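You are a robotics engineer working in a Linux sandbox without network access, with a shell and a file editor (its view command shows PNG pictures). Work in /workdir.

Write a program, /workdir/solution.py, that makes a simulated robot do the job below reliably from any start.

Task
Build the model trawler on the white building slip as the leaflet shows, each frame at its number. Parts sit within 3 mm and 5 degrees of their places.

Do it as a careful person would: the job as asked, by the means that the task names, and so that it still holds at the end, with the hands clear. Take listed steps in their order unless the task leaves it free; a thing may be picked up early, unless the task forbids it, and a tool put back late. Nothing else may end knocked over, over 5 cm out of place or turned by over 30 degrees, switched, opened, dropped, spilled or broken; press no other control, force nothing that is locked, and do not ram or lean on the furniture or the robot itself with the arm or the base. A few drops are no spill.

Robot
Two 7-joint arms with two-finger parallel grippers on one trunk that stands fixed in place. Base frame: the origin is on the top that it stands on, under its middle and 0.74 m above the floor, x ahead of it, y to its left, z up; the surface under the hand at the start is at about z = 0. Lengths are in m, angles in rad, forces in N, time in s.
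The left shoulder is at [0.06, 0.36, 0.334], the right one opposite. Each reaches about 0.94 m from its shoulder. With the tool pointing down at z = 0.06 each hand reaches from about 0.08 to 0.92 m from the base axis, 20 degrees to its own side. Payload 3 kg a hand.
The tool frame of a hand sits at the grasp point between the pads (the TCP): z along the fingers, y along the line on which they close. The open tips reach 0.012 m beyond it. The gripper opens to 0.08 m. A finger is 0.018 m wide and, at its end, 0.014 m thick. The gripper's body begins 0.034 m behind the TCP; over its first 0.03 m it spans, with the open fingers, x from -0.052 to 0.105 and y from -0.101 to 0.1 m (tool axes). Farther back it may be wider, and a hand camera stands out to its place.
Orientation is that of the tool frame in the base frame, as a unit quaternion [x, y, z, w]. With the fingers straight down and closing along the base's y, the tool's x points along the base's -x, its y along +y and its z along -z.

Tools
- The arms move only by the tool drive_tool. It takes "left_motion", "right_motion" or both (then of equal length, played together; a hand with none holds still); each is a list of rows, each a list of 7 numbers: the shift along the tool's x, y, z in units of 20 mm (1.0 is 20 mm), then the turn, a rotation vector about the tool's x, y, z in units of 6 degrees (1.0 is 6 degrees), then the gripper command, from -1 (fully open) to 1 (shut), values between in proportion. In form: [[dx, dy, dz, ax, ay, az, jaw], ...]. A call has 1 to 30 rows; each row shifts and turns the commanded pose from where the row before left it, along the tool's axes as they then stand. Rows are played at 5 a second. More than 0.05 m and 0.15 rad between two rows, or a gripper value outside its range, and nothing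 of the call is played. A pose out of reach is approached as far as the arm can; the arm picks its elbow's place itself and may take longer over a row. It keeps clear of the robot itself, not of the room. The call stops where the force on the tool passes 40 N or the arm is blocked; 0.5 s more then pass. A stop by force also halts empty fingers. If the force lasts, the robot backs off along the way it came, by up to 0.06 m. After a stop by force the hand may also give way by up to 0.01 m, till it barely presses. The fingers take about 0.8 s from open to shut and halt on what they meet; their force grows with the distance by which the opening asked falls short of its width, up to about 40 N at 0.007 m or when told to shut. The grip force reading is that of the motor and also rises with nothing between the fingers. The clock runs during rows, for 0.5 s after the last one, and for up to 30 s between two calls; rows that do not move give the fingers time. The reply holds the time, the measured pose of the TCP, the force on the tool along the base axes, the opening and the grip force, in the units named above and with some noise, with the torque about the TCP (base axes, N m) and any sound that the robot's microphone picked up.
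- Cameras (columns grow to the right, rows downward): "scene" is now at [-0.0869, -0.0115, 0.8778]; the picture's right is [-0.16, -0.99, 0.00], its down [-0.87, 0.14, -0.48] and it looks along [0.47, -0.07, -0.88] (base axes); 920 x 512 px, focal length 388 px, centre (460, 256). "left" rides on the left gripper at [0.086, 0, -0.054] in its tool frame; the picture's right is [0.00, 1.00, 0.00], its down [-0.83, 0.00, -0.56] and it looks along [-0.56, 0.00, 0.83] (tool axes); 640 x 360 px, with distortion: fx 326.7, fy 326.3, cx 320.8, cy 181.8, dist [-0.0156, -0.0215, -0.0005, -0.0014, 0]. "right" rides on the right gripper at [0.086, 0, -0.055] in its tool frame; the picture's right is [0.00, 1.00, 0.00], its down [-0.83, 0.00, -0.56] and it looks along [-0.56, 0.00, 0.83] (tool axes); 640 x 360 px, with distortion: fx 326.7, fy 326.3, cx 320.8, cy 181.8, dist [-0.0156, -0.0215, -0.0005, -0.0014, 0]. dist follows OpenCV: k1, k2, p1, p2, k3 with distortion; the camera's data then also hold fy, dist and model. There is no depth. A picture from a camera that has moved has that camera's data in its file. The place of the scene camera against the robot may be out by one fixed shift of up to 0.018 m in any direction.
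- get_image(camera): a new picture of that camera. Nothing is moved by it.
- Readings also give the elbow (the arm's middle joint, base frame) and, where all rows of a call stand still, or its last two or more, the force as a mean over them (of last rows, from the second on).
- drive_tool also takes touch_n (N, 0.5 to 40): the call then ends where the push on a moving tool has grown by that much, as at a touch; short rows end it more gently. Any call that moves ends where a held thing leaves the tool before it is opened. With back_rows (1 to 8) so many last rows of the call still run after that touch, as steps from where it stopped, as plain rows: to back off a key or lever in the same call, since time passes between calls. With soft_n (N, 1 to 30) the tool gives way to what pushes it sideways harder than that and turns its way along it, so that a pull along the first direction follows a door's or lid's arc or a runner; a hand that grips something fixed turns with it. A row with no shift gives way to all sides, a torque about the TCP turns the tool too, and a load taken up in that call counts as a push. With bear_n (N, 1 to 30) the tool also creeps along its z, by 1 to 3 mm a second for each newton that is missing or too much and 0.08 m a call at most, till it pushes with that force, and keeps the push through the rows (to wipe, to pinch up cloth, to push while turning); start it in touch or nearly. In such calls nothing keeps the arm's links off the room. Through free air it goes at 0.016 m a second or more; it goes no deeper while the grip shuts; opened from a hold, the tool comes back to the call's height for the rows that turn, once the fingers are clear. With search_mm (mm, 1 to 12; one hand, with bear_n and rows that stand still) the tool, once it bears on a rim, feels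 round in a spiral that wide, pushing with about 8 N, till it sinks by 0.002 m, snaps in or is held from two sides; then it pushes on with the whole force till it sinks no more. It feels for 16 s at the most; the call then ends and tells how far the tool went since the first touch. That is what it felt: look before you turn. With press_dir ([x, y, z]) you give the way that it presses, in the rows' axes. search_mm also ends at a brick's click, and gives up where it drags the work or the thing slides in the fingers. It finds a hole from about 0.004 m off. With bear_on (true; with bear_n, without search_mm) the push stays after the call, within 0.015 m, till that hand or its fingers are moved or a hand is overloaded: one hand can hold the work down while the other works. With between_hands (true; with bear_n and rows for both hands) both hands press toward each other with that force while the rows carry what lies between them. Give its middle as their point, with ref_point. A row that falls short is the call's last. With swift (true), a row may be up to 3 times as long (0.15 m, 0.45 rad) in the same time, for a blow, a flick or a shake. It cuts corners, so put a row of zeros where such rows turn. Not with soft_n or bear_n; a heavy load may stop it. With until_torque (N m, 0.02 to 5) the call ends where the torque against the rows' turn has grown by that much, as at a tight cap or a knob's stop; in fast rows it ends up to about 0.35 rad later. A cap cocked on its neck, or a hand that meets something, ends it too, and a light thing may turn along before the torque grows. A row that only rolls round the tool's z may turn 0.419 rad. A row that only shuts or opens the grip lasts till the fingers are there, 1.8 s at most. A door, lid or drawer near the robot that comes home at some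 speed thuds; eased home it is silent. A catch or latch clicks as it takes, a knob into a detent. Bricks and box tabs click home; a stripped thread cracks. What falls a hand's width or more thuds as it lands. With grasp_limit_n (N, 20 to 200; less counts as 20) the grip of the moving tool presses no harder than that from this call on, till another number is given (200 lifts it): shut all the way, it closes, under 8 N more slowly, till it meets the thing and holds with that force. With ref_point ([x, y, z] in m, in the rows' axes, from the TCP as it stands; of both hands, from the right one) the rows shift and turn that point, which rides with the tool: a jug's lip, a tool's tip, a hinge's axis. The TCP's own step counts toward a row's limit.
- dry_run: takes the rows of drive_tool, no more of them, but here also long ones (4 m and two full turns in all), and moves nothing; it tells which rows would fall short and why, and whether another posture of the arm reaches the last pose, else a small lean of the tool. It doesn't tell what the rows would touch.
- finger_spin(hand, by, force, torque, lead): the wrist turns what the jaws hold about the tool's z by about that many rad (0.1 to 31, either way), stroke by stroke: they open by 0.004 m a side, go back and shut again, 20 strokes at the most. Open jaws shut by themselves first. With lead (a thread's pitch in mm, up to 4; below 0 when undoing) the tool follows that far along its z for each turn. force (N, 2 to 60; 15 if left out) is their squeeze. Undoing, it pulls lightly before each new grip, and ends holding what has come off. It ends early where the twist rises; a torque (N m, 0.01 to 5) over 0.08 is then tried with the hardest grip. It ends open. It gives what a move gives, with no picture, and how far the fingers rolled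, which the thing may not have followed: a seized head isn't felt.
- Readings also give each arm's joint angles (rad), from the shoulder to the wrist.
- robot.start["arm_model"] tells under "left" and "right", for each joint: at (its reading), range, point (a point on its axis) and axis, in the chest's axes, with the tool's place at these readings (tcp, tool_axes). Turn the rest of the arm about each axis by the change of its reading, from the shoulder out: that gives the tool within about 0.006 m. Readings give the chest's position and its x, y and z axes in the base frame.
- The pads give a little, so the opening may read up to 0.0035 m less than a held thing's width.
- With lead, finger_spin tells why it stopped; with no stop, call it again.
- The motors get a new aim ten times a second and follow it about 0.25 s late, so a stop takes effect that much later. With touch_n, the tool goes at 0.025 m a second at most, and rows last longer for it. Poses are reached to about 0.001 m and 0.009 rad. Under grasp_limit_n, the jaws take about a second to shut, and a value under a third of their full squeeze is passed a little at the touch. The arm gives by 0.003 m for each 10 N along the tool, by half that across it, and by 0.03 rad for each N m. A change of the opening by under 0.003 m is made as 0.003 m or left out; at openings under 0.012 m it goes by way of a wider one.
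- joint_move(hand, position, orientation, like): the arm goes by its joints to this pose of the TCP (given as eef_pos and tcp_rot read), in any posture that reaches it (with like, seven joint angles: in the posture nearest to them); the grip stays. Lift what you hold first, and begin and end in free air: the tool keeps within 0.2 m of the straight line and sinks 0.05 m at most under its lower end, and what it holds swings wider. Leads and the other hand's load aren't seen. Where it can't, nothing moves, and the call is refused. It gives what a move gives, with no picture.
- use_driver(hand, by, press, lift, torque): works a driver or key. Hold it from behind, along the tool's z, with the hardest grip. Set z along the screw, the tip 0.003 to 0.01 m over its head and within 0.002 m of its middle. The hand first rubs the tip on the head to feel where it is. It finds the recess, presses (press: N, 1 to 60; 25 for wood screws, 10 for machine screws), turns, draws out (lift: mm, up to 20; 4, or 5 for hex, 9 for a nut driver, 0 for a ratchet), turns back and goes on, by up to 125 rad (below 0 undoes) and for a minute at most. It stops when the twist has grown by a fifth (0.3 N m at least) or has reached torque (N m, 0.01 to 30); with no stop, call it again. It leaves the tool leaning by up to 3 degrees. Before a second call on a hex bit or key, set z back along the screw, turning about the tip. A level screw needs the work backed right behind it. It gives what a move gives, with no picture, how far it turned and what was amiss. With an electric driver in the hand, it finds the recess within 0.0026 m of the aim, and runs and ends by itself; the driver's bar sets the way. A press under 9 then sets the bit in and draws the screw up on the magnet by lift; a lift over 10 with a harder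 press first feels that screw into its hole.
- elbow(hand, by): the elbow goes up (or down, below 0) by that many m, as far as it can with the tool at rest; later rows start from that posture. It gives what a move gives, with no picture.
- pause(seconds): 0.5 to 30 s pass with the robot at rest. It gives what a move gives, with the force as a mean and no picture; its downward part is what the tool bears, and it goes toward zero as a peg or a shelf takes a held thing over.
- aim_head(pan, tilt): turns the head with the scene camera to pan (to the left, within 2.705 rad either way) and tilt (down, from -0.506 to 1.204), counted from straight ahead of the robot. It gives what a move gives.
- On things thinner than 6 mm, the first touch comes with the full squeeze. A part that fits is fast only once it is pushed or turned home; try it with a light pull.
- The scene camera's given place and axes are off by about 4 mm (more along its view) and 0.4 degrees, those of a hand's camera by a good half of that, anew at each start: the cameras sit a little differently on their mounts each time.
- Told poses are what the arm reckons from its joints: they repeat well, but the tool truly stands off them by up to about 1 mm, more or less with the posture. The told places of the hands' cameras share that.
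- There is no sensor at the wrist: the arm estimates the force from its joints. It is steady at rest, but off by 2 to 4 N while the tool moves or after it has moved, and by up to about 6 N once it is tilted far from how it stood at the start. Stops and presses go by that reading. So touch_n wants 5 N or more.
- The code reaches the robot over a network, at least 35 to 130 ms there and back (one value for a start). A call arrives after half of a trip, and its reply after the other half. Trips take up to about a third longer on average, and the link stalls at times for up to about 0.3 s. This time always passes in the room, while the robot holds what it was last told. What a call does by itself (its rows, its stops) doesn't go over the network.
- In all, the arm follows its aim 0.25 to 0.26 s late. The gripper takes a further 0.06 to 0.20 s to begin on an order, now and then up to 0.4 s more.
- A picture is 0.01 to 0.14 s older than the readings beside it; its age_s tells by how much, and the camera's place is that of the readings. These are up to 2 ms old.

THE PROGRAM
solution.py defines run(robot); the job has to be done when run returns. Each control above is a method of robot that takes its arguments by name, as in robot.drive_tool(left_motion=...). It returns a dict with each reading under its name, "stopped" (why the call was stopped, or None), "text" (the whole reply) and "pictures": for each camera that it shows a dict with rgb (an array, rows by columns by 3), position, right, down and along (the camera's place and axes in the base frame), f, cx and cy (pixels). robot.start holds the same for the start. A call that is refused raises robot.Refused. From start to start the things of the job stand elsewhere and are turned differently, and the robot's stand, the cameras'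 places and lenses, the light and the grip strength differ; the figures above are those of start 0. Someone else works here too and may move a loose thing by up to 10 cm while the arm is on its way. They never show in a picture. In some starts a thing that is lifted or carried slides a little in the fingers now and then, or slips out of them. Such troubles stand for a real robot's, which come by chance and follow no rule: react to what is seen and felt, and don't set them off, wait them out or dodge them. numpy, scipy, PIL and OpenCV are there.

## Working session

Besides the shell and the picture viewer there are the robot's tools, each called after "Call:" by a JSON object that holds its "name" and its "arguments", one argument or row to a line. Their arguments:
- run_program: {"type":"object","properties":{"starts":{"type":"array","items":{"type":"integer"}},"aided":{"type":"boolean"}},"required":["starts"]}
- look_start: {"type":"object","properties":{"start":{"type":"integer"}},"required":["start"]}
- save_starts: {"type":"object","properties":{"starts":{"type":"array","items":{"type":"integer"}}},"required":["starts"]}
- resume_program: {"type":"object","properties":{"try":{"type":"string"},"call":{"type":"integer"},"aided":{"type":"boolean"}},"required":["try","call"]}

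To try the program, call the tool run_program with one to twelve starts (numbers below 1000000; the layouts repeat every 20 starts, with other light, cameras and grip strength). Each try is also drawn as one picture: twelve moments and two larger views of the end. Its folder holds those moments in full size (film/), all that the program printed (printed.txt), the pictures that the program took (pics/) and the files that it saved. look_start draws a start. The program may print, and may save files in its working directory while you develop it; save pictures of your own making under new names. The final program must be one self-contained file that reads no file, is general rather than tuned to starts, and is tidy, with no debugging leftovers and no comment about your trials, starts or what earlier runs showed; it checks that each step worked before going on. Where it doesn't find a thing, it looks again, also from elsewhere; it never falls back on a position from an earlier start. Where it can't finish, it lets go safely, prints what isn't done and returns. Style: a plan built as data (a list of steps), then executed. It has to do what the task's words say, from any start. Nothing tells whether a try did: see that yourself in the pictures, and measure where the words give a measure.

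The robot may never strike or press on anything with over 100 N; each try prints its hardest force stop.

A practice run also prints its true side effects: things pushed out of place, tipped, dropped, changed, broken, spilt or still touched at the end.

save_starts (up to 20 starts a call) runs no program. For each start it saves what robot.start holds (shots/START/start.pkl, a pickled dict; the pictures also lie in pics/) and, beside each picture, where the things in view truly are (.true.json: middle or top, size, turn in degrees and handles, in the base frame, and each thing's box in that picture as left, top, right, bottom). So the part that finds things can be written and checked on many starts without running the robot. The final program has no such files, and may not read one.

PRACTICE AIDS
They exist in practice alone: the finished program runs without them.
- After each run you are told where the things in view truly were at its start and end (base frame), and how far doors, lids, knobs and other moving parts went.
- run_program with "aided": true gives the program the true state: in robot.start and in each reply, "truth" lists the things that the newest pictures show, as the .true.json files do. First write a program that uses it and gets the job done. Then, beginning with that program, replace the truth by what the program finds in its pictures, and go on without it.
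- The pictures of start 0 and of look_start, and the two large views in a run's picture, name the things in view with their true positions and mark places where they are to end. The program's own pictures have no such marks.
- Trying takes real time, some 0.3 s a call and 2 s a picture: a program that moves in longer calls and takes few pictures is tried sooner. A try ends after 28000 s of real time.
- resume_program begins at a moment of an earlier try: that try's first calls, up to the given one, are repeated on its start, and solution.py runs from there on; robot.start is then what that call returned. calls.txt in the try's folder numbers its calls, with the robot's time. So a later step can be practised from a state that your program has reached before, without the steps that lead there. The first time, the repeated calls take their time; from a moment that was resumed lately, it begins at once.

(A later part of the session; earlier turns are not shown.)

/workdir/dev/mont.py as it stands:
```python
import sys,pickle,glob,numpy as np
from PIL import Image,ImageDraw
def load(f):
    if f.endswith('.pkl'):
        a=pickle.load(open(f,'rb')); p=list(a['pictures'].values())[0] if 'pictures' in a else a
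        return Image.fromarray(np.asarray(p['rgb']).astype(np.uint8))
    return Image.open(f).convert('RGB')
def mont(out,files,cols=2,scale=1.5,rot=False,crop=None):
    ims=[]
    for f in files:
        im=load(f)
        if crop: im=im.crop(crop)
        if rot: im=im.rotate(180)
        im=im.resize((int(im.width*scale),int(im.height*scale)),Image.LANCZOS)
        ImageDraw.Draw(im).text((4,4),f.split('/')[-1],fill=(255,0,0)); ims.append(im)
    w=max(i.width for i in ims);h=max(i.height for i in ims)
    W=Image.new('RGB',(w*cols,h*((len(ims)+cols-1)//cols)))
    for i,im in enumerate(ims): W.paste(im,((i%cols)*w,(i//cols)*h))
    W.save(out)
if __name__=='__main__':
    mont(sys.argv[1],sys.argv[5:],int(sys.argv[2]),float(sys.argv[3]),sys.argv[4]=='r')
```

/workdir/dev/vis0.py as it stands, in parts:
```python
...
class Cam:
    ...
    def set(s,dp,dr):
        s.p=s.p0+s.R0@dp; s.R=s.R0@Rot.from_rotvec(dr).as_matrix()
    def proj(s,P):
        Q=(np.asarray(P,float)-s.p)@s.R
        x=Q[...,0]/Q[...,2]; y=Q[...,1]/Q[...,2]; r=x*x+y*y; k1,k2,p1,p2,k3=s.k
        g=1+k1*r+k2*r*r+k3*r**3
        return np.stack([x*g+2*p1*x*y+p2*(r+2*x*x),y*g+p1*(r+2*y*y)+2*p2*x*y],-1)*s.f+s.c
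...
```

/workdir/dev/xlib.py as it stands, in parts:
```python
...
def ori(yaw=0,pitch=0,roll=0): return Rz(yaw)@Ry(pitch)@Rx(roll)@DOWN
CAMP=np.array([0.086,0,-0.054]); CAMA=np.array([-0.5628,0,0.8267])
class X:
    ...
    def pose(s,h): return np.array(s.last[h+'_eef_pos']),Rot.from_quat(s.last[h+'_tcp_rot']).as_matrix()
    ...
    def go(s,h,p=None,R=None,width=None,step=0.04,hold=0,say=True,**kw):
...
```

View /workdir/dev/a.png

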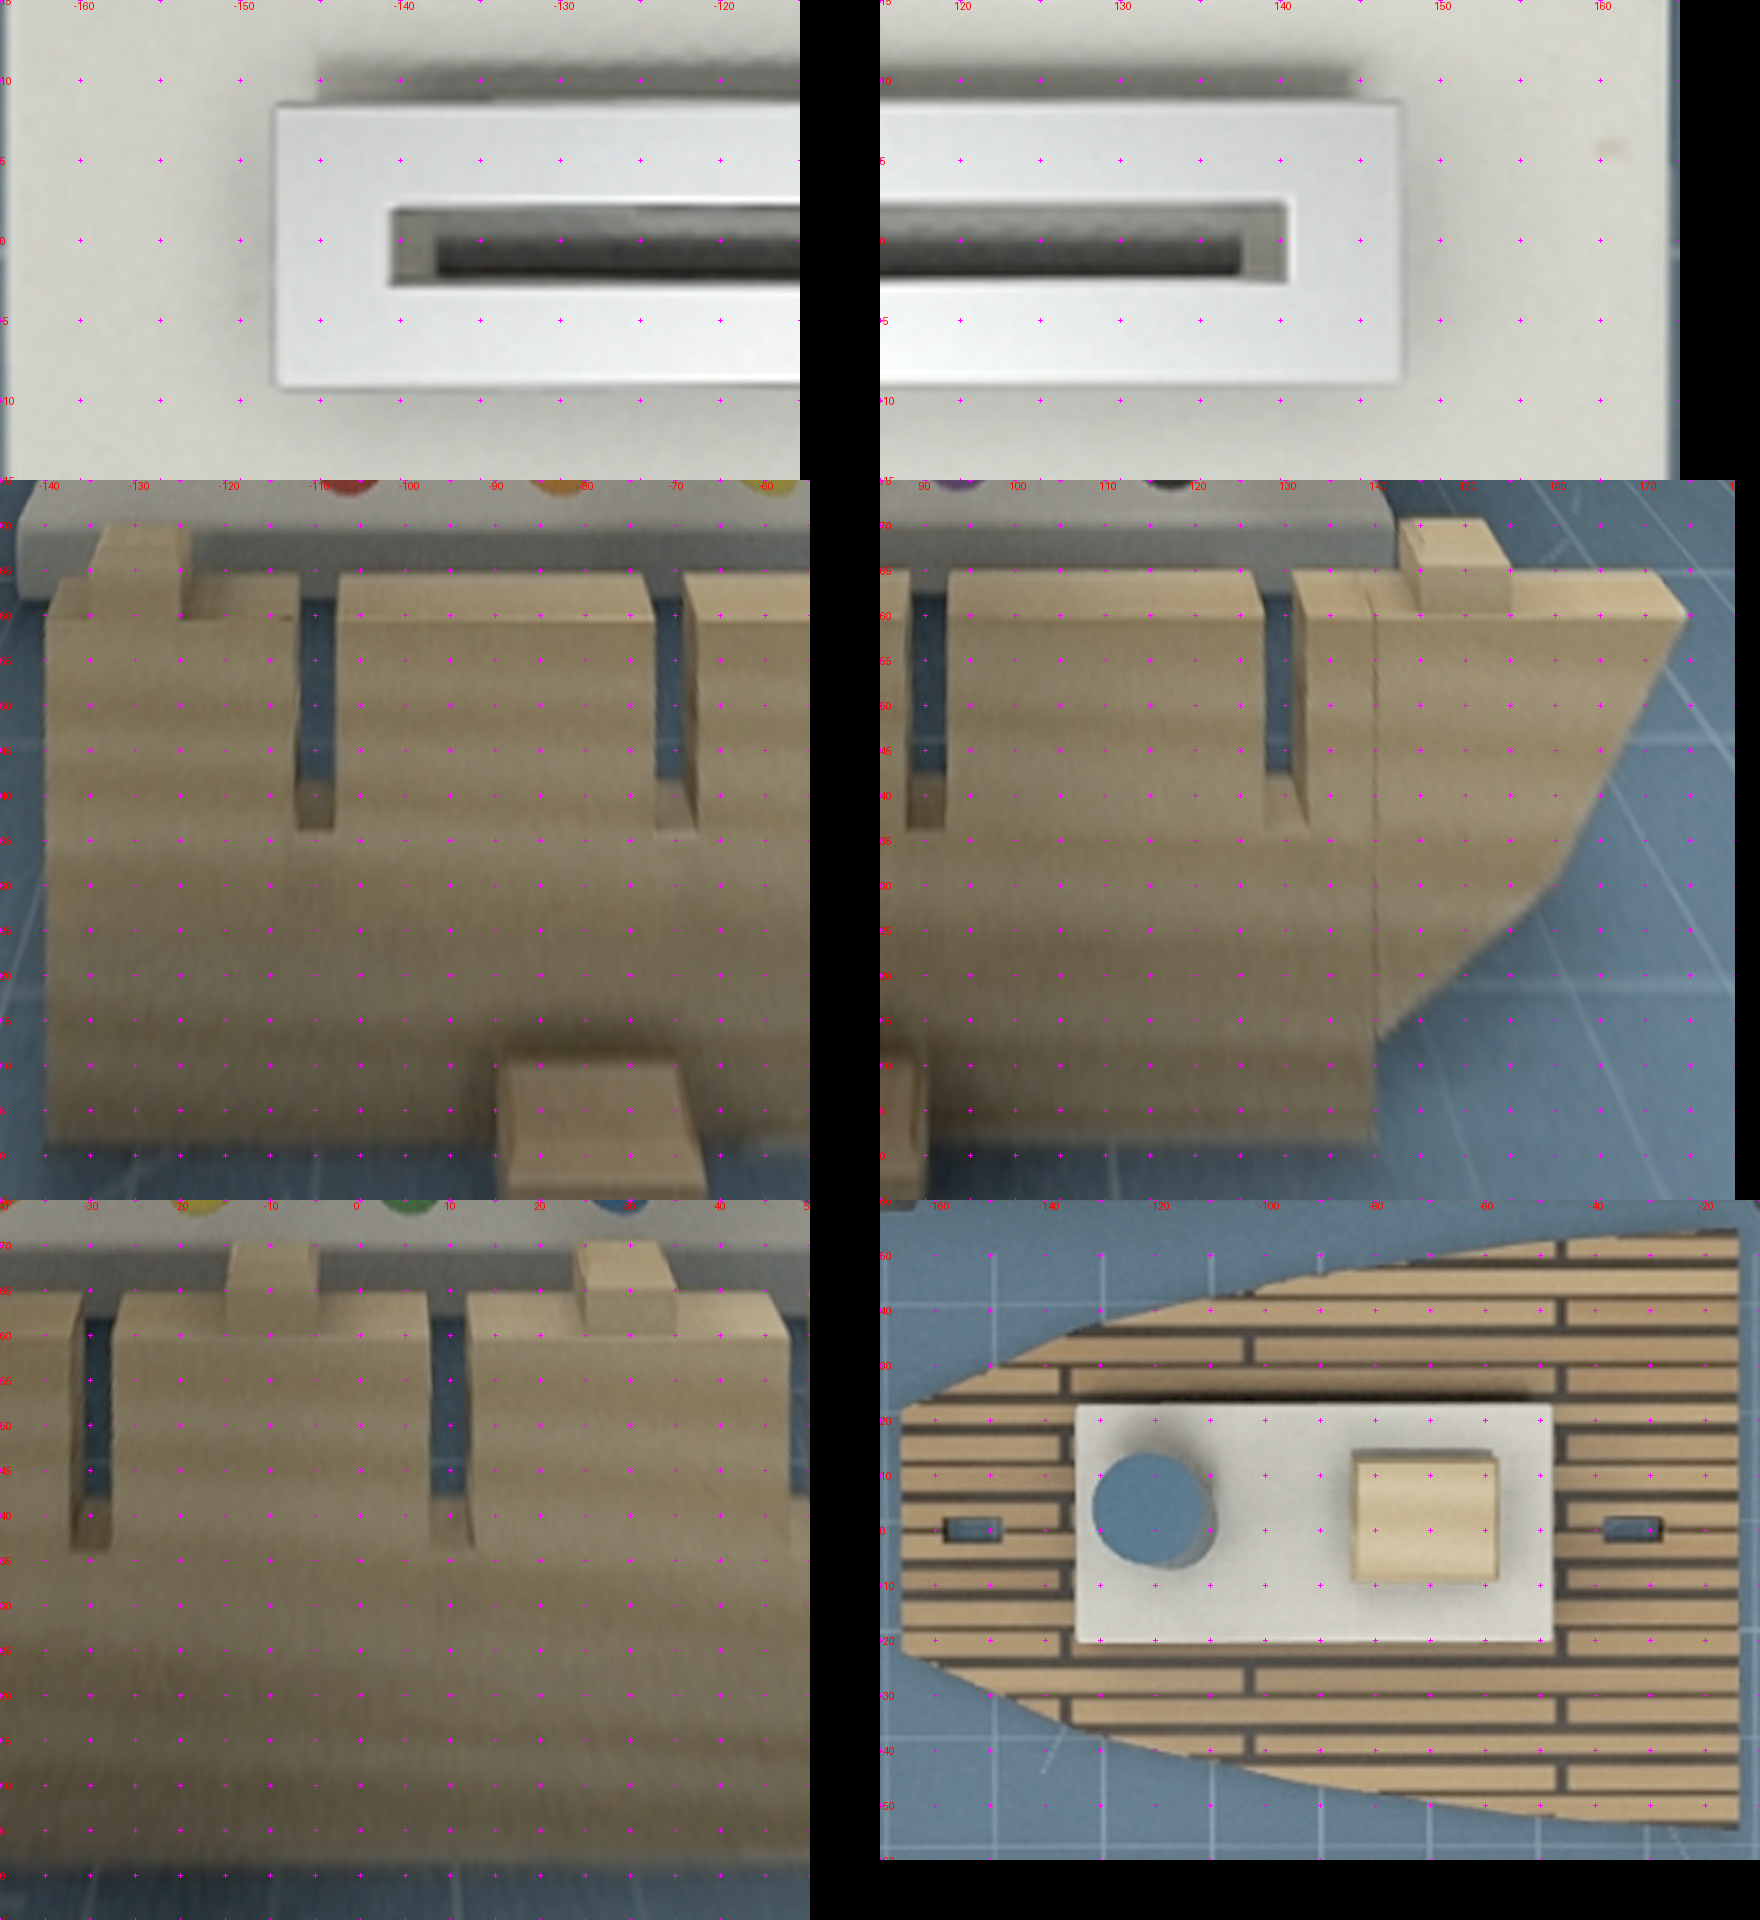

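```bash
cd /workdir/dev && cat > e2.py <<'EOF'
def fine(x,h,p,R,n=4,step=0.04,hold=0):
    for i in range(n):
        x.go(h,p,R,step=step,hold=hold)
def run(robot):
    x=X(robot)
    x.go('right',[0.35,-0.45,0.3],ori())
    print('--- repeat corrections')
    fine(x,'left',[0.357,0.0,0.15],ori())
    print('--- zero rows')
    for i in range(3):
        a=robot.drive_tool(left_motion=[[0,0,0,0,0,0,-1]]*3); x.last=a; print(a['left_eef_pos'],a['left_tcp_rot'],a['left_contact_force'])
    print('--- small steps x')
    for ax in range(3):
      for d in (0.2,0.2,0.2,0.2,-0.2,-0.2,-0.2,-0.2,0.5,-0.5,1,-1):
        p0=np.array(x.last['left_eef_pos']); row=[0,0,0,0,0,0,-1]; row[ax]=d/20
        a=robot.drive_tool(left_motion=[row]); x.last=a; print(ax,d,np.round((np.array(a['left_eef_pos'])-p0)*1000,1),a['left_tcp_rot'],a['left_contact_force'])
    print('--- small turns')
    for d in (0.1,0.1,0.1,0.1,-0.1,-0.1,-0.1,-0.1,0.3,-0.3):
        a=robot.drive_tool(left_motion=[[0,0,0,0,0,d/6,-1]]); x.last=a; print(d,a['left_eef_pos'],a['left_tcp_rot'],a['left_joint angles'])
    print('--- descents')
    for i in range(6):
        a=robot.drive_tool(left_motion=[[0,0,0.25,0,0,0,-1]]); x.last=a; print(a['left_eef_pos'],a['left_tcp_rot'],a['left_contact_force'])
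    for i in range(3):
        a=robot.drive_tool(left_motion=[[0,0,0.05,0,0,0,-1]]*8,touch_n=6); x.last=a; print(a['left_eef_pos'],a['left_tcp_rot'],a['left_contact_force'],a['stopped'],a['time_s'])
    print(robot.dry_run(left_motion=[[0,0,0,0,0,-16,-1],[3,10,0,0,0,0,-1]]))
    def v(h,t,d,R,name='cal'):
        p=np.array(t)-R@CAMA*d-R@CAMP
        x.go(h,p,R,hold=2); a=x.r.get_image(camera=h); a['state']=x.last
        pickle.dump(a,open(f'{x.n:03d}_{h}_{name}.pkl','wb')); x.n+=1
    for h,s in (('left',-1),('right',1)):
        for yaw,pitch,y,d in [(0,34,0,0.3),(0,34,0,0.17),(0,15,0.05,0.2),(0,0,-0.05,0.2),(30,30,0,0.22),(60,34,0,0.25),(90,34,0,0.25),(90,0,0.0,0.22),(90,0,-0.06,0.2),(135,30,0,0.25),(180,30,0,0.22),(180,10,0,0.25),(90,20,0,0.25),(0,20,0,0.25),(-45,20,0,0.25),(-70,0,0,0.25),(0,34,0,0.4)]:
            v(h,[0.33,y,0.026],d,ori(s*yaw,pitch))
        if h=='left':
            x.go(h,[0.4,0.26,0.25],ori(-90)); 
            v(h,[0.39,0.26,0.04],0.22,ori(-180,10),'back')
            x.go(h,[0.35,0.45,0.3],ori(-90))
    pickle.dump(robot.start,open('start.pk','wb'))
EOF
cat xlib.py e2.py > ../solution.py
```

```text
(no output)
```

Call:
{"name": "run_program", "arguments": {
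  "starts": [0]
}}

```text
start 0: the program ran to its end; ended at 147 s after 136 calls; force stops 0; side effects: none; picture: runs/004_start0/film.png
truly, at the start (base frame, m): plywood keel middle [0.269, -0.018, 0.044], turned -90.0 degrees; hull frame middle [0.357, 0.26, 0.042], turned 0.0 degrees; hull frame middle [0.297, -0.28, 0.038], turned 0.0 degrees; hull frame middle [0.477, 0.26, 0.036], turned 0.0 degrees; hull frame middle [0.417, -0.28, 0.036], turned 0.0 degrees; hull frame middle [0.297, 0.26, 0.036], turned 0.0 degrees; hull frame middle [0.357, -0.28, 0.036], turned 0.0 degrees; hull frame middle [0.417, 0.26, 0.037], turned 0.0 degrees; brown stringer middle [0.217, 0.125, 0.02], turned -90.0 degrees; brown stringer middle [0.217, -0.145, 0.02], turned -90.0 degrees; aft deck middle [0.475, 0.09, 0.031], turned -90.0 degrees; fore deck middle [0.475, -0.109, 0.02], turned -90.0 degrees; trawler wheelhouse middle [0.554, -0.275, 0.025], turned 135.0 degrees; trawler mast middle [0.487, -0.325, 0.055], turned -90.0 degrees; leaflet middle [0.644, -0.002, 0.133], turned -89.0 degrees; building slip middle [0.357, 0.0, 0.023], turned -90.0 degrees
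truly, at the end (base frame, m): plywood keel middle [0.269, -0.018, 0.044], turned -90.0 degrees; hull frame middle [0.357, 0.26, 0.042], turned 0.0 degrees; hull frame middle [0.297, -0.28, 0.038], turned 0.0 degrees; hull frame middle [0.477, 0.26, 0.036], turned 0.0 degrees; hull frame middle [0.417, -0.28, 0.036], turned 0.0 degrees; hull frame middle [0.297, 0.26, 0.036], turned 0.0 degrees; hull frame middle [0.357, -0.28, 0.036], turned 0.0 degrees; hull frame middle [0.417, 0.26, 0.037], turned 0.0 degrees; brown stringer middle [0.217, 0.125, 0.02], turned -90.0 degrees; brown stringer middle [0.217, -0.145, 0.02], turned -90.0 degrees; aft deck middle [0.475, 0.09, 0.031], turned -90.0 degrees; fore deck middle [0.475, -0.109, 0.02], turned -90.0 degrees; trawler wheelhouse middle [0.554, -0.275, 0.025], turned 135.0 degrees; trawler mast middle [0.487, -0.325, 0.055], turned -90.0 degrees; building slip middle [0.357, 0.0, 0.023], turned -90.0 degrees; trawler kit board middle [0.357, -0.01, 0.025], turned -90.0 degrees
2.6] w 0.08 g 0.0 stop None
t=102.2 left to [400. 260. 250.] err [-1.1 -0.2 -0.1] rot [-0.08 -0.08 -0.16] F [-0.7, -0.5, -3.1] w 0.08 g 0.0 stop None
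t=105.6 left to [405.  260.  172.5] err [ 0.3 -0.4 -0.2] rot [0.22 0.24 0.13] F [0.4, 0.8, -1.4] w 0.08 g 0.1 stop None
t=106.5 left to [350. 450. 300.] err [  55.1 -189.1 -126.7] rot [  7.92  -7.56 -89.18] F [0.9, -0.1, -1.8] w 0.08 g 0.1 stop None
t=109.9 right to [369.8   0.  233.2] err [1.2 0.1 0.4] rot [ 0.11  0.19 -0.03] F [-0.5, -1.1, 1.4] w 0.08 g 0.1 stop None
t=111.8 right to [370.4   0.  103.2] err [ 0.  -0.4  0.4] rot [-0.14 -0.17 -0.08] F [-1.1, 0.4, 0.3] w 0.08 g 0.1 stop None
t=113.5 right to [333.2  50.  140.4] err [0.  0.5 0.2] rot [ 0.07  0.29 -0.36] F [-0.4, -0.2, -0.2] w 0.08 g 0.1 stop None
t=115.2 right to [303.4 -50.  137.3] err [ 0.3 -0.8 -0.8] rot [-0.11 -0.34  0.23] F [0.5, 2.0, 0.1] w 0.08 g 0.0 stop None
t=117.6 right to [357.   15.6 155.7] err [ 0.2 -0.5  0.6] rot [0.35 0.21 0.12] F [-0.8, -0.5, -0.3] w 0.08 g 0.0 stop None
t=119.5 right to [350.   34.7 183.2] err [0.2 1.4 0. ] rot [-0.25 -0.04 -0.06] F [-0.4, -0.8, -1.5] w 0.08 g 0.1 stop None
t=120.9 right to [330.   40.  183.2] err [ 9.7 -2.6 -0.4] rot [ -0.16  -0.02 -14.52] F [1.1, -0.4, -0.5] w 0.08 g 0.3 stop None
t=123.0 right to [330.  -37.8 153.9] err [0.4 0.3 0.4] rot [-0.16  0.    0.16] F [-0.2, 1.0, 0.2] w 0.08 g 0.1 stop None
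t=124.5 right to [330.  -86.6 137.3] err [-0.9  0.1 -0.1] rot [ 0.24 -0.08 -0.32] F [-1.0, 2.5, 0.9] w 0.08 g 0.1 stop None
t=127.0 right to [309.5  20.5 185.6] err [ 0.2  0.  -0.3] rot [ 0.1  -0.01  0.12] F [-0.1, 0.2, -1.0] w 0.08 g 0.0 stop None
t=129.3 right to [298.8   0.  155.7] err [-0.2  0.4  0.2] rot [-0.33 -0.27 -0.09] F [-0.2, -0.1, 0.5] w 0.08 g 0.0 stop None
t=131.1 right to [357.4  -0.  185.9] err [ 0.  -0.2 -0.8] rot [-0.02  0.24  0.23] F [-1.5, 0.2, 0.0] w 0.08 g 0.0 stop None
t=134.6 right to [330.    0.8 188.2] err [-0.5 -0.3  0.2] rot [ 0.05 -0.12 -0.23] F [1.5, -0.1, -0.7] w 0.08 g 0.1 stop None
t=138.1 right to [330.8   0.  188.2] err [ 0.6 -0.2  0.1] rot [ 0.02 -0.08  0.11] F [-0.3, 0.2, -1.4] w 0.08 g 0.2 stop None
t=140.4 right to [330.6  -0.6 188.2] err [0.  0.2 0. ] rot [ 0.05 -0.08  0.08] F [-0.8, 1.2, 0.4] w 0.08 g 0.1 stop None
t=144.0 right to [311.3  51.4 178.7] err [-0.6 -0.3  0.2] rot [-0.25  0.04 -0.05] F [0.1, 0.5, 0.7] w 0.08 g 0.0 stop None
t=147.1 right to [369.4   0.  333.2] err [ 0.9 -0.2 -0.6] rot [0.36 0.19 0.01] F [-0.7, 0.2, 1.3] w 0.08 g 0.0 stop None
```

```bash
cd /workdir; head -n 82 runs/004_start0/printed.txt | cut -c1-200; cd dev; python3 mont.py a.png 3 1 n ../runs/004_start0/*back.pkl ../runs/004_start0/00[4789]*.pkl ../runs/004_start0/01[01]*.pkl
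```

```text
t=1.4 right to [ 350. -450.  300.] err [-0.2 -0.5 -0.5] rot [ 0.11 -0.23  0.11] F [-1.1, 1.2, 0.2] w 0.08 g 0.1 stop None
--- repeat corrections
t=3.8 left to [357.   0. 150.] err [-0.4 -0.2 -0.2] rot [0.11 0.   0.  ] F [-1.1, 0.7, -0.1] w 0.08 g 0.0 stop None
t=4.6 left to [357.   0. 150.] err [-0.1 -0.   0.1] rot [0. 0. 0.] F [-1.1, 0.7, -0.1] w 0.08 g 0.1 stop None
t=5.4 left to [357.   0. 150.] err [-0.1 -0.   0.1] rot [0. 0. 0.] F [-1.1, 0.7, -0.1] w 0.08 g 0.1 stop None
t=6.2 left to [357.   0. 150.] err [-0.1 -0.   0.1] rot [0. 0. 0.] F [-1.0, 0.7, -0.1] w 0.08 g 0.0 stop None
--- zero rows
[0.3569, -0.0, 0.1501] [0.0, 1.0, 0.0, 0.0] [-1.0, 0.7, -0.1]
[0.3569, -0.0, 0.1501] [0.0, 1.0, 0.0, 0.0] [-1.1, 0.8, -0.1]
[0.3569, -0.0, 0.1501] [0.0, 1.0, 0.0, 0.0] [-1.0, 0.7, -0.1]
--- small steps x
0 0.2 [0. 0. 0.] [0.0, 1.0, 0.0, 0.0] [-1.0, 0.7, -0.1]
0 0.2 [0. 0. 0.] [0.0, 1.0, 0.0, 0.0] [-0.9, 0.6, -0.1]
0 0.2 [0. 0. 0.] [0.0, 1.0, 0.0, 0.0] [-1.0, 0.7, -0.1]
0 0.2 [0. 0. 0.] [0.0, 1.0, 0.0, 0.0] [-1.0, 0.6, -0.2]
0 -0.2 [0. 0. 0.] [0.0, 1.0, 0.0, 0.0] [-0.9, 0.6, 0.0]
0 -0.2 [0. 0. 0.] [0.0, 1.0, 0.0, 0.0] [-0.9, 0.6, 0.0]
0 -0.2 [0. 0. 0.] [0.0, 1.0, 0.0, 0.0] [-0.9, 0.7, -0.2]
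0 -0.2 [0. 0. 0.] [0.0, 1.0, 0.0, 0.0] [-0.9, 0.7, -0.1]
0 0.5 [0. 0. 0.] [0.0, 1.0, 0.0, 0.0] [-0.9, 0.6, -0.2]
0 -0.5 [0. 0. 0.] [0.0, 1.0, 0.0, 0.0] [-1.0, 0.6, -0.1]
0 1 [-0.5 -0.1  0.2] [0.0, 1.0, 0.0, 0.0] [-0.9, 0.4, -0.4]
0 -1 [ 1.4  0.4 -0.4] [0.0, 1.0, 0.0, 0.0] [-0.9, 0.3, 0.0]
1 0.2 [-0.1 -0.1  0.1] [0.0, 1.0, 0.0, 0.0] [-0.9, 0.2, -0.1]
1 0.2 [0. 0. 0.] [0.0, 1.0, 0.0, 0.0] [-0.9, 0.3, -0.1]
1 0.2 [0.3 1.  0. ] [0.0, 1.0, 0.0, 0.0] [-0.9, 0.3, -0.3]
1 0.2 [0. 0. 0.] [0.0, 1.0, 0.0, 0.0] [-1.0, 0.3, -0.3]
1 -0.2 [0. 0. 0.] [0.0, 1.0, 0.0, 0.0] [-1.0, 0.3, -0.3]
1 -0.2 [0. 0. 0.] [0.0, 1.0, 0.0, 0.0] [-0.9, 0.3, -0.4]
1 -0.2 [-0.4 -1.1 -0.2] [0.0, 1.0, 0.0, 0.0] [-0.6, 0.7, -1.0]
1 -0.2 [0.1 0.  0. ] [0.0, 1.0, 0.0, 0.0] [-0.4, 0.6, -0.9]
1 0.5 [0.2 1.  0.1] [0.0, 1.0, 0.0, 0.0] [-0.7, -0.1, -1.1]
1 -0.5 [-0.2 -0.8 -0.2] [0.0, 1.0, 0.0, 0.0] [-0.1, 0.0, -1.0]
1 1 [0.2 1.  0.3] [0.0, 1.0, 0.0, 0.0] [-0.2, 0.1, -0.7]
1 -1 [-0.1 -1.1 -0.3] [0.0, 1.0, 0.0, 0.0] [-0.3, 0.2, -0.4]
2 0.2 [0.  0.1 0. ] [0.0, 1.0, 0.0, 0.0] [-0.3, 0.2, -0.5]
2 0.2 [0. 0. 0.] [0.0, 1.0, 0.0, 0.0] [-0.3, 0.3, -0.5]
2 0.2 [0. 0. 0.] [0.0, 1.0, 0.0, 0.0] [-0.3, 0.1, -0.4]
2 0.2 [ 0.  -0.1 -1.1] [0.0, 1.0, 0.0, 0.0] [-1.0, 0.4, -0.2]
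2 -0.2 [-0.1 -0.1  1.2] [0.0, 1.0, 0.0, 0.0] [-0.8, 0.0, -1.1]
2 -0.2 [ 0.   0.  -0.2] [0.0, 1.0, 0.0, 0.0] [-0.8, -0.1, -1.1]
2 -0.2 [0.  0.  0.1] [0.0, 1.0, 0.0, 0.0] [-0.8, 0.0, -1.2]
2 -0.2 [0. 0. 0.] [0.0, 1.0, 0.0, 0.0] [-0.9, 0.0, -1.2]
2 0.5 [0. 0. 0.] [0.0, 1.0, 0.0, 0.0] [-0.8, 0.0, -1.1]
2 -0.5 [0. 0. 0.] [0.0, 1.0, 0.0, 0.0] [-0.9, -0.2, -1.2]
2 1 [ 0.1  0.  -1.3] [0.0, 1.0, 0.0, 0.0] [-0.7, 0.1, -0.6]
2 -1 [-0.2  0.   1.8] [0.0, 1.0, 0.0, 0.0] [0.1, 0.5, -1.0]
--- small turns
0.1 [0.3576, 0.0001, 0.15] [0.0, 1.0, 0.0, 0.0] [0.543, 0.089, 0.332, 2.51, -0.056, 0.548, 0.92]
0.1 [0.3576, 0.0001, 0.15] [0.0, 1.0, 0.0, 0.0] [0.543, 0.089, 0.332, 2.51, -0.056, 0.548, 0.92]
0.1 [0.3576, 0.0001, 0.15] [0.0, 1.0, 0.0, 0.0] [0.543, 0.089, 0.332, 2.51, -0.056, 0.548, 0.92]
0.1 [0.3576, 0.0001, 0.15] [0.004, 1.0, 0.0, 0.0] [0.541, 0.089, 0.332, 2.51, -0.056, 0.548, 0.911]
-0.1 [0.3575, 0.0001, 0.15] [0.004, 1.0, 0.0, 0.0] [0.543, 0.089, 0.332, 2.51, -0.056, 0.548, 0.911]
-0.1 [0.3576, 0.0001, 0.15] [0.0, 1.0, 0.0, 0.0] [0.543, 0.089, 0.332, 2.51, -0.056, 0.548, 0.922]
-0.1 [0.3575, 0.0001, 0.15] [0.0, 1.0, 0.0, 0.0] [0.543, 0.089, 0.332, 2.51, -0.056, 0.548, 0.92]
-0.1 [0.3575, 0.0001, 0.15] [0.0, 1.0, 0.0, 0.0] [0.543, 0.089, 0.332, 2.51, -0.056, 0.548, 0.92]
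0.3 [0.3575, 0.0001, 0.15] [0.0, 1.0, 0.0, 0.0] [0.543, 0.089, 0.332, 2.51, -0.056, 0.548, 0.92]
-0.3 [0.3575, 0.0001, 0.15] [0.0, 1.0, 0.0, 0.0] [0.543, 0.089, 0.332, 2.51, -0.056, 0.548, 0.92]
--- descents
[0.3578, 0.0001, 0.1452] [0.0, 1.0, 0.0, 0.0] [-0.2, -0.5, -1.3]
[0.3579, 0.0001, 0.14] [0.0, 1.0, 0.0, 0.0] [-1.4, 0.7, -1.9]
[0.3578, 0.0001, 0.1349] [0.0, 1.0, 0.0, 0.0] [-1.3, 0.2, -0.8]
[0.358, 0.0001, 0.13] [0.0, 1.0, 0.0, 0.0] [-1.1, 0.9, -0.7]
[0.3576, 0.0003, 0.1249] [0.0, 1.0, 0.0, 0.0] [-0.3, 0.7, -0.1]
[0.3578, 0.0001, 0.1203] [0.0, 1.0, 0.0, 0.0] [-0.1, 0.8, -0.6]
[0.3577, 0.0006, 0.112] [0.0, 1.0, 0.0, 0.0] [-0.5, 0.3, -0.2] None 54.5
[0.358, 0.0007, 0.1033] [0.0, 1.0, 0.001, 0.0] [-0.9, 0.0, 0.4] None 56.6
[0.3577, 0.0001, 0.0962] [0.0, 1.0, 0.0, 0.0] [-2.5, -0.9, 1.1] None 58.9
{'stopped': None, 'text': "left hand would fall short: row 2 (row 2: the arm would meet the robot's body; short by 0.069 m and 0.0 rad; another posture of the arm reaches the last pose)", 'left hand w
t=61.0 left to [369.8   0.  233.2] err [-0.2  0.3  0.1] rot [-0.07  0.08 -0.22] F [0.5, 1.8, -1.3] w 0.08 g 0.1 stop None
t=62.9 left to [370.4   0.  103.2] err [ 0.3  0.3 -0.4] rot [-0.01 -0.17  0.36] F [0.3, 2.0, -3.5] w 0.08 g 0.0 stop None
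t=64.6 left to [333.2  50.  140.4] err [ 0.3 -0.2 -0.5] rot [0.01 0.06 0.11] F [1.3, 0.1, -2.1] w 0.08 g 0.0 stop None
t=66.3 left to [303.4 -50.  137.3] err [-1.1 -0.7  0.7] rot [-0.11  0.23 -0.11] F [-1.4, 2.1, -2.1] w 0.08 g 0.1 stop None
t=68.7 left to [357.  -15.6 155.7] err [1.  1.  0.3] rot [-0.26 -0.42 -0.08] F [-0.2, 0.4, -1.5] w 0.08 g 0.1 stop None
t=70.6 left to [350.  -34.7 183.2] err [ 0.2 -0.3 -0.3] rot [ 0.39  0.34 -0.19] F [-0.6, 3.2, 0.7] w 0.08 g 0.1 stop None
t=72.5 left to [330.  -40.  183.2] err [-0.2 -0.5  0.6] rot [-0.05 -0.26  0.01] F [1.3, 1.4, -0.9] w 0.08 g 0.1 stop None
t=74.6 left to [330.   37.8 153.9] err [-0.8  0.3 -0.4] rot [-0.08  0.41  0.16] F [-0.4, 0.3, -1.0] w 0.08 g 0.1 stop None
t=76.1 left to [330.  -33.4 137.3] err [ 0.7  0.  -0.2] rot [-0.08 -0.08  0.08] F [0.8, 0.3, -0.8] w 0.08 g 0.0 stop None
t=78.9 left to [309.5 -20.5 185.6] err [-0.6 -0.   0.1] rot [ 0.31 -0.35 -0.17] F [0.5, -0.5, -1.5] w 0.08 g 0.1 stop None
t=81.2 left to [298.8  -0.  155.7] err [-0.7 -0.2  0.3] rot [-0.14  0.09  0.08] F [-0.8, -2.4, -0.8] w 0.08 g 0.1 stop None
t=83.1 left to [357.4   0.  185.9] err [ 0.8 -0.3 -0.8] rot [-0.22  0.13 -0.13] F [-2.3, 0.3, -1.4] w 0.08 g 0.0 stop None
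t=86.6 left to [330.   -0.8 188.2] err [-0.3 -0.1  0. ] rot [ 0.36 -0.03  0.16] F [2.5, -0.4, -1.3] w 0.08 g 0.1 stop None
```

View /workdir/dev/a.png

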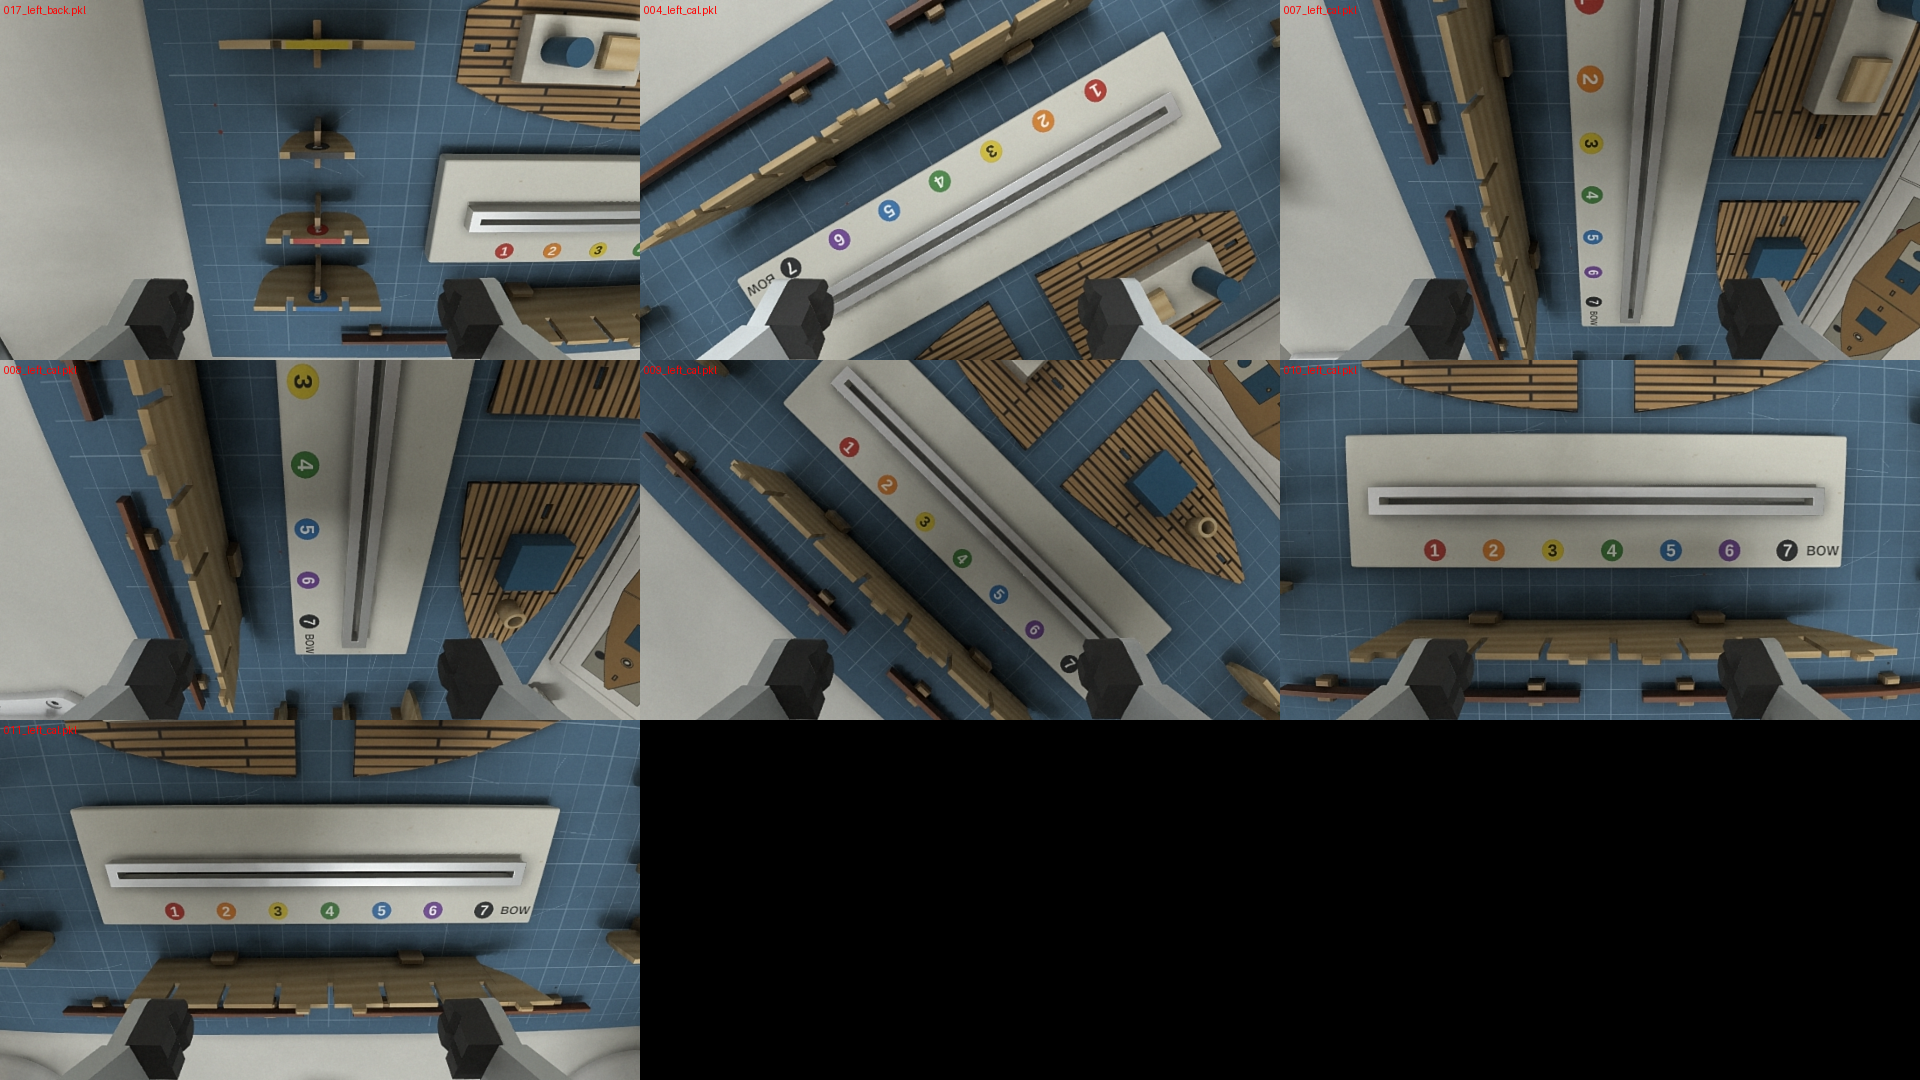

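```bash
cd /workdir/dev && cat > kin0.py <<'EOF'
import numpy as np, pickle
from scipy.spatial.transform import Rotation as Rot
def fk(m,q,chest=np.array([0,0,0.3341])):
    R=np.eye(3); t=np.zeros(3); J=[]
    for i in range(7):
        a=R@np.array(m['axis'][i]); a/=np.linalg.norm(a); p=R@np.array(m['point'][i])+t
        Q=Rot.from_rotvec(a*(q[i]-m['at'][i])).as_matrix(); R=Q@R; t=Q@(t-p)+p; J.append((a,p+chest))
    return R@np.array(m['tcp'])+t+chest, R@np.array(m['tool_axes']).T, J
EOF
cat > t3.py <<'EOF'
from vis0 import *
from kin0 import *
from scipy.optimize import least_squares
import sys
run=sys.argv[1]; Y0=float(sys.argv[2])
st=pickle.load(open(run+'/start.pk','rb'))
def dots(c):
    out=[]
    for k in range(7):
        P=np.array([0.324,Y0+0.11-0.04*k,0.026]); res=6
        for it in range(3):
            us=np.arange(-11,11.01,1/res); G=P+us[:,None,None]*np.array([1e-3,0,0])+us[None,:,None]*np.array([0,1e-3,0])
            uv=c.proj(G).astype(np.float32)
            if uv[...,0].min()<0 or uv[...,0].max()>639 or uv[...,1].min()<0 or uv[...,1].max()>359: break
            im=cv2.remap(c.rgb,uv[...,0],uv[...,1],cv2.INTER_LINEAR).astype(float)
            bg=np.median(np.r_[im[-10:].reshape(-1,3),im[:,:5].reshape(-1,3),im[:,-5:].reshape(-1,3)],0)
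            d=np.linalg.norm(im-bg,axis=2); m=(d>0.5*np.percentile(d,80)).astype(np.uint8)
            cs,_=cv2.findContours(m,cv2.RETR_EXTERNAL,cv2.CHAIN_APPROX_NONE)
            cs=[q for q in cs if cv2.pointPolygonTest(q,(66,66),True)>-10 and len(q)>20]
            if not cs: break
            q=max(cs,key=cv2.contourArea); (cx,cy),(A,B),_=cv2.fitEllipse(q)
            P=P+np.array([us[0]+cy/res,us[0]+cx/res,0])/1000
        else:
            if abs(A-B)/res<0.7 and abs(A/res-14.7)<0.6: out.append((k,c.proj(P)))
    return out
for h in ('left','right'):
    V=[]
    for f in sorted(glob.glob(run+f'/*_{h}_cal.pkl')):
        a=pickle.load(open(f,'rb')); c=Cam(a['pictures'][h]); s=a['state']
        p,R,J=fk(st['arm_model'][h],s[h+'_joint angles'])
        V.append((c,dots(c),J,s,p,R))
        Rt=Rot.from_quat(s[h+'_tcp_rot']).as_matrix()
        if len(V)<4: print(np.round((p-s[h+'_eef_pos'])*1000,2),np.round(Rt.T@(c.p0-s[h+'_eef_pos'])*1000,2),np.round(Rot.from_matrix(Rt.T@c.R0).as_euler('xyz',degrees=True),2))
    for joints in (0,1):
        def res(x,per=False):
            out=[]
            for c,ds,J,s,_,_ in V:
                c.set(x[:3]/1000,x[3:6]/1000)
                if joints:
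                    for i in range(6,-1,-1):
                        a,p=J[i]; Q=Rot.from_rotvec(a*x[9+i]/1000).as_matrix(); c.p=Q@(c.p-p)+p; c.R=Q@c.R
                P=np.array([[0.324,Y0+0.11-0.04*k,0.026] for k,_ in ds]).reshape(-1,3)+x[6:9]/1000
                out.append((c.proj(P)-np.array([u for _,u in ds]).reshape(-1,2)))
            if per: return out
            return np.concatenate([o.ravel() for o in out]+[x[9:]/20,x[6:9]/10])
        r=least_squares(res,np.zeros(16)); print(h,joints,np.round(r.x,2),r.fun.std())
        print('   ',' '.join(f'{np.round(o.mean(0),1)}' for o in res(r.x,True) if len(o)))
EOF
python3 t3.py ../runs/004_start0 0
```

```text
[ 0.1  -0.01  0.18] [ 85.94   0.54 -54.75] [-3.433e+01 -1.000e-02  8.994e+01]
[-0.37  0.22 -0.22] [ 85.52   0.64 -54.88] [-34.25   0.    90.1 ]
[-0.58 -0.09  0.15] [ 85.78   0.66 -54.79] [-3.422e+01 -2.000e-02  9.009e+01]
left 0 [ 1.09 -1.45 -0.09 -0.49  1.53 -0.06  0.34  0.35  0.14  0.    0.    0.
  0.    0.    0.    0.  ] 0.19984958932720406
    [-0.2  0. ] [-0.2 -0.2] [0.3 0.3] [0.1 0.1] [-0.1  0.2] [-0.2 -0.1] [-0.7  0.2] [ 0.4 -0.3] [0.  0.2] [-0.1 -0.1] [-0.2 -0. ] [ 0.2 -0. ] [ 0.2 -0. ] [ 0. -0.] [ 0.1 -0. ] [ 0.  -0.2] [0.1 0.1]
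left 1 [ 1.1  -1.63  0.06 -0.91  1.43  1.28 -0.39 -0.38  0.06  0.87 -0.09  0.87
 -0.    1.25 -0.38  2.09] 0.14909282050795256
    [-0.   0.1] [ 0.  -0.2] [0.2 0.1] [-0.1  0.1] [0.1 0.3] [ 0.  -0.1] [-0.4  0.2] [ 0.1 -0.2] [-0.1  0.2] [ 0.  -0.1] [-0.1  0.1] [0.  0.1] [ 0.2 -0.1] [-0.  -0.1] [ 0.  -0.2] [-0.1 -0.1] [0.1 0.1]
[ 0.01 -0.14 -0.2 ] [ 85.07   0.16 -55.12] [-3.417e+01  3.000e-02  9.007e+01]
[-0.1   0.54  0.3 ] [ 8.506e+01  1.000e-02 -5.543e+01] [-3.414e+01  2.000e-02  8.993e+01]
[ 0.2  -0.35 -0.06] [ 8.495e+01  7.000e-02 -5.515e+01] [-3.426e+01  5.000e-02  8.996e+01]
right 0 [ 3.06 -3.64 -0.95  0.56  3.11 -0.23  0.41 -0.13 -0.93  0.    0.    0.
  0.    0.    0.    0.  ] 0.3297335845638946
    [0.2 0.3] [0.2 0.4] [-0.3 -0.2] [-0.6 -0.1] [0.5 0.2] [0.3 0.4] [ 0.6 -0. ] [-0.2  0.1] [-0.3  0. ] [ 0.1 -0. ] [ 0.1 -0.8] [-0.   0.2] [0.4 0. ] [0.1 0.2] [ 0.1 -0.3] [-0.5  0.2] [-0.3 -0.5]
right 1 [ 3.05 -3.86 -1.26 -1.86  2.58 -1.2   0.43 -0.15  0.46  1.86 -3.32 -1.68
  0.75  2.48  1.66 -0.72] 0.17705266616857573
    [-0.1  0.3] [-0.   0.2] [-0.1 -0.3] [-0.1 -0.2] [0.2 0. ] [-0.1  0.1] [ 0.2 -0.3] [0.  0.1] [0.  0.1] [-0.1  0. ] [-0.2 -0.1] [-0. -0.] [ 0.3 -0.2] [-0.   0.2] [ 0.2 -0.2] [-0.1  0.3] [ 0.2 -0.1]
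```

```bash
cd /workdir/dev && cat > e3.py <<'EOF'
def run(robot):
    x=X(robot); h='left'
    x.go('right',[0.35,-0.45,0.3],ori())
    cmd=list(x.pose(h))
    def path(ways,hold=0,**kw):
        rows=[]
        for p,R,step in ways:
            p=np.array(p,float); rows+=x.rows(cmd[0],cmd[1],p,R,-1,step); cmd[0],cmd[1]=p,R
        rows+=[[0,0,0,0,0,0,-1]]*hold
        while rows:
            x.last=robot.drive_tool(left_motion=rows[:30],**kw); rows=rows[30:]
        q,Q=x.pose(h)
        return (q-cmd[0])*1000,np.degrees(Rot.from_matrix(Q@cmd[1].T).as_rotvec())
    def show(tag,e): print(tag,np.round(e[0],1),np.round(e[1],2),x.last['left_contact_force'],x.last['left_joint angles'])
    rng=np.random.default_rng(0); R=ori()
    P=np.array([0.357,0.0,0.13])
    for i in range(8):
        show('rand',path([(P+rng.uniform(-0.04,0.04,3),ori(rng.uniform(-20,20)),0.04)]))
    show('at',path([(P,R,0.04)]))
    for i in range(3): show('hold',path([],hold=10))
    for name,off,step in [('down8',[0,0,8],0.008),('down8slow',[0,0,8],0.001),('diag',[3,3,5],0.008),('diagslow',[3,3,5],0.001),('diagvslow',[2,2,2],0.0003)]:
        for i in range(5):
            T=P+np.r_[rng.uniform(-0.0008,0.0008,2),0]
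            show(name+str(np.round((T-P)*1000,1)),path([(T+np.array(off)/1000,R,0.04),(T,R,step)]))
            if i>2:
                for k in range(2): show('     on',path([(T-[0,0,0.002*(k+1)],R,0.001)]))
    for amp,n in ((2,8),(1.5,16)):
        for i in range(5):
            T=P+np.r_[rng.uniform(-0.0008,0.0008,2),0]
            ways=[(T+amp/1000*(1-k/n)*(-1)**k*np.array([1,1,1]),ori(amp/2*(1-k/n)*(-1)**k),0.04) for k in range(n+1)]
            show(f'dither{amp}',path(ways))
    print('slow ramp y')
    for i in range(16): show('y',path([(cmd[0]+[0,0.0003,0],R,0.04)]))
    print('slow ramp x')
    for i in range(16): show('x',path([(cmd[0]+[0.0003,0,0],R,0.04)]))
EOF
cat xlib.py e3.py > ../solution.py
```

```text
(no output)
```

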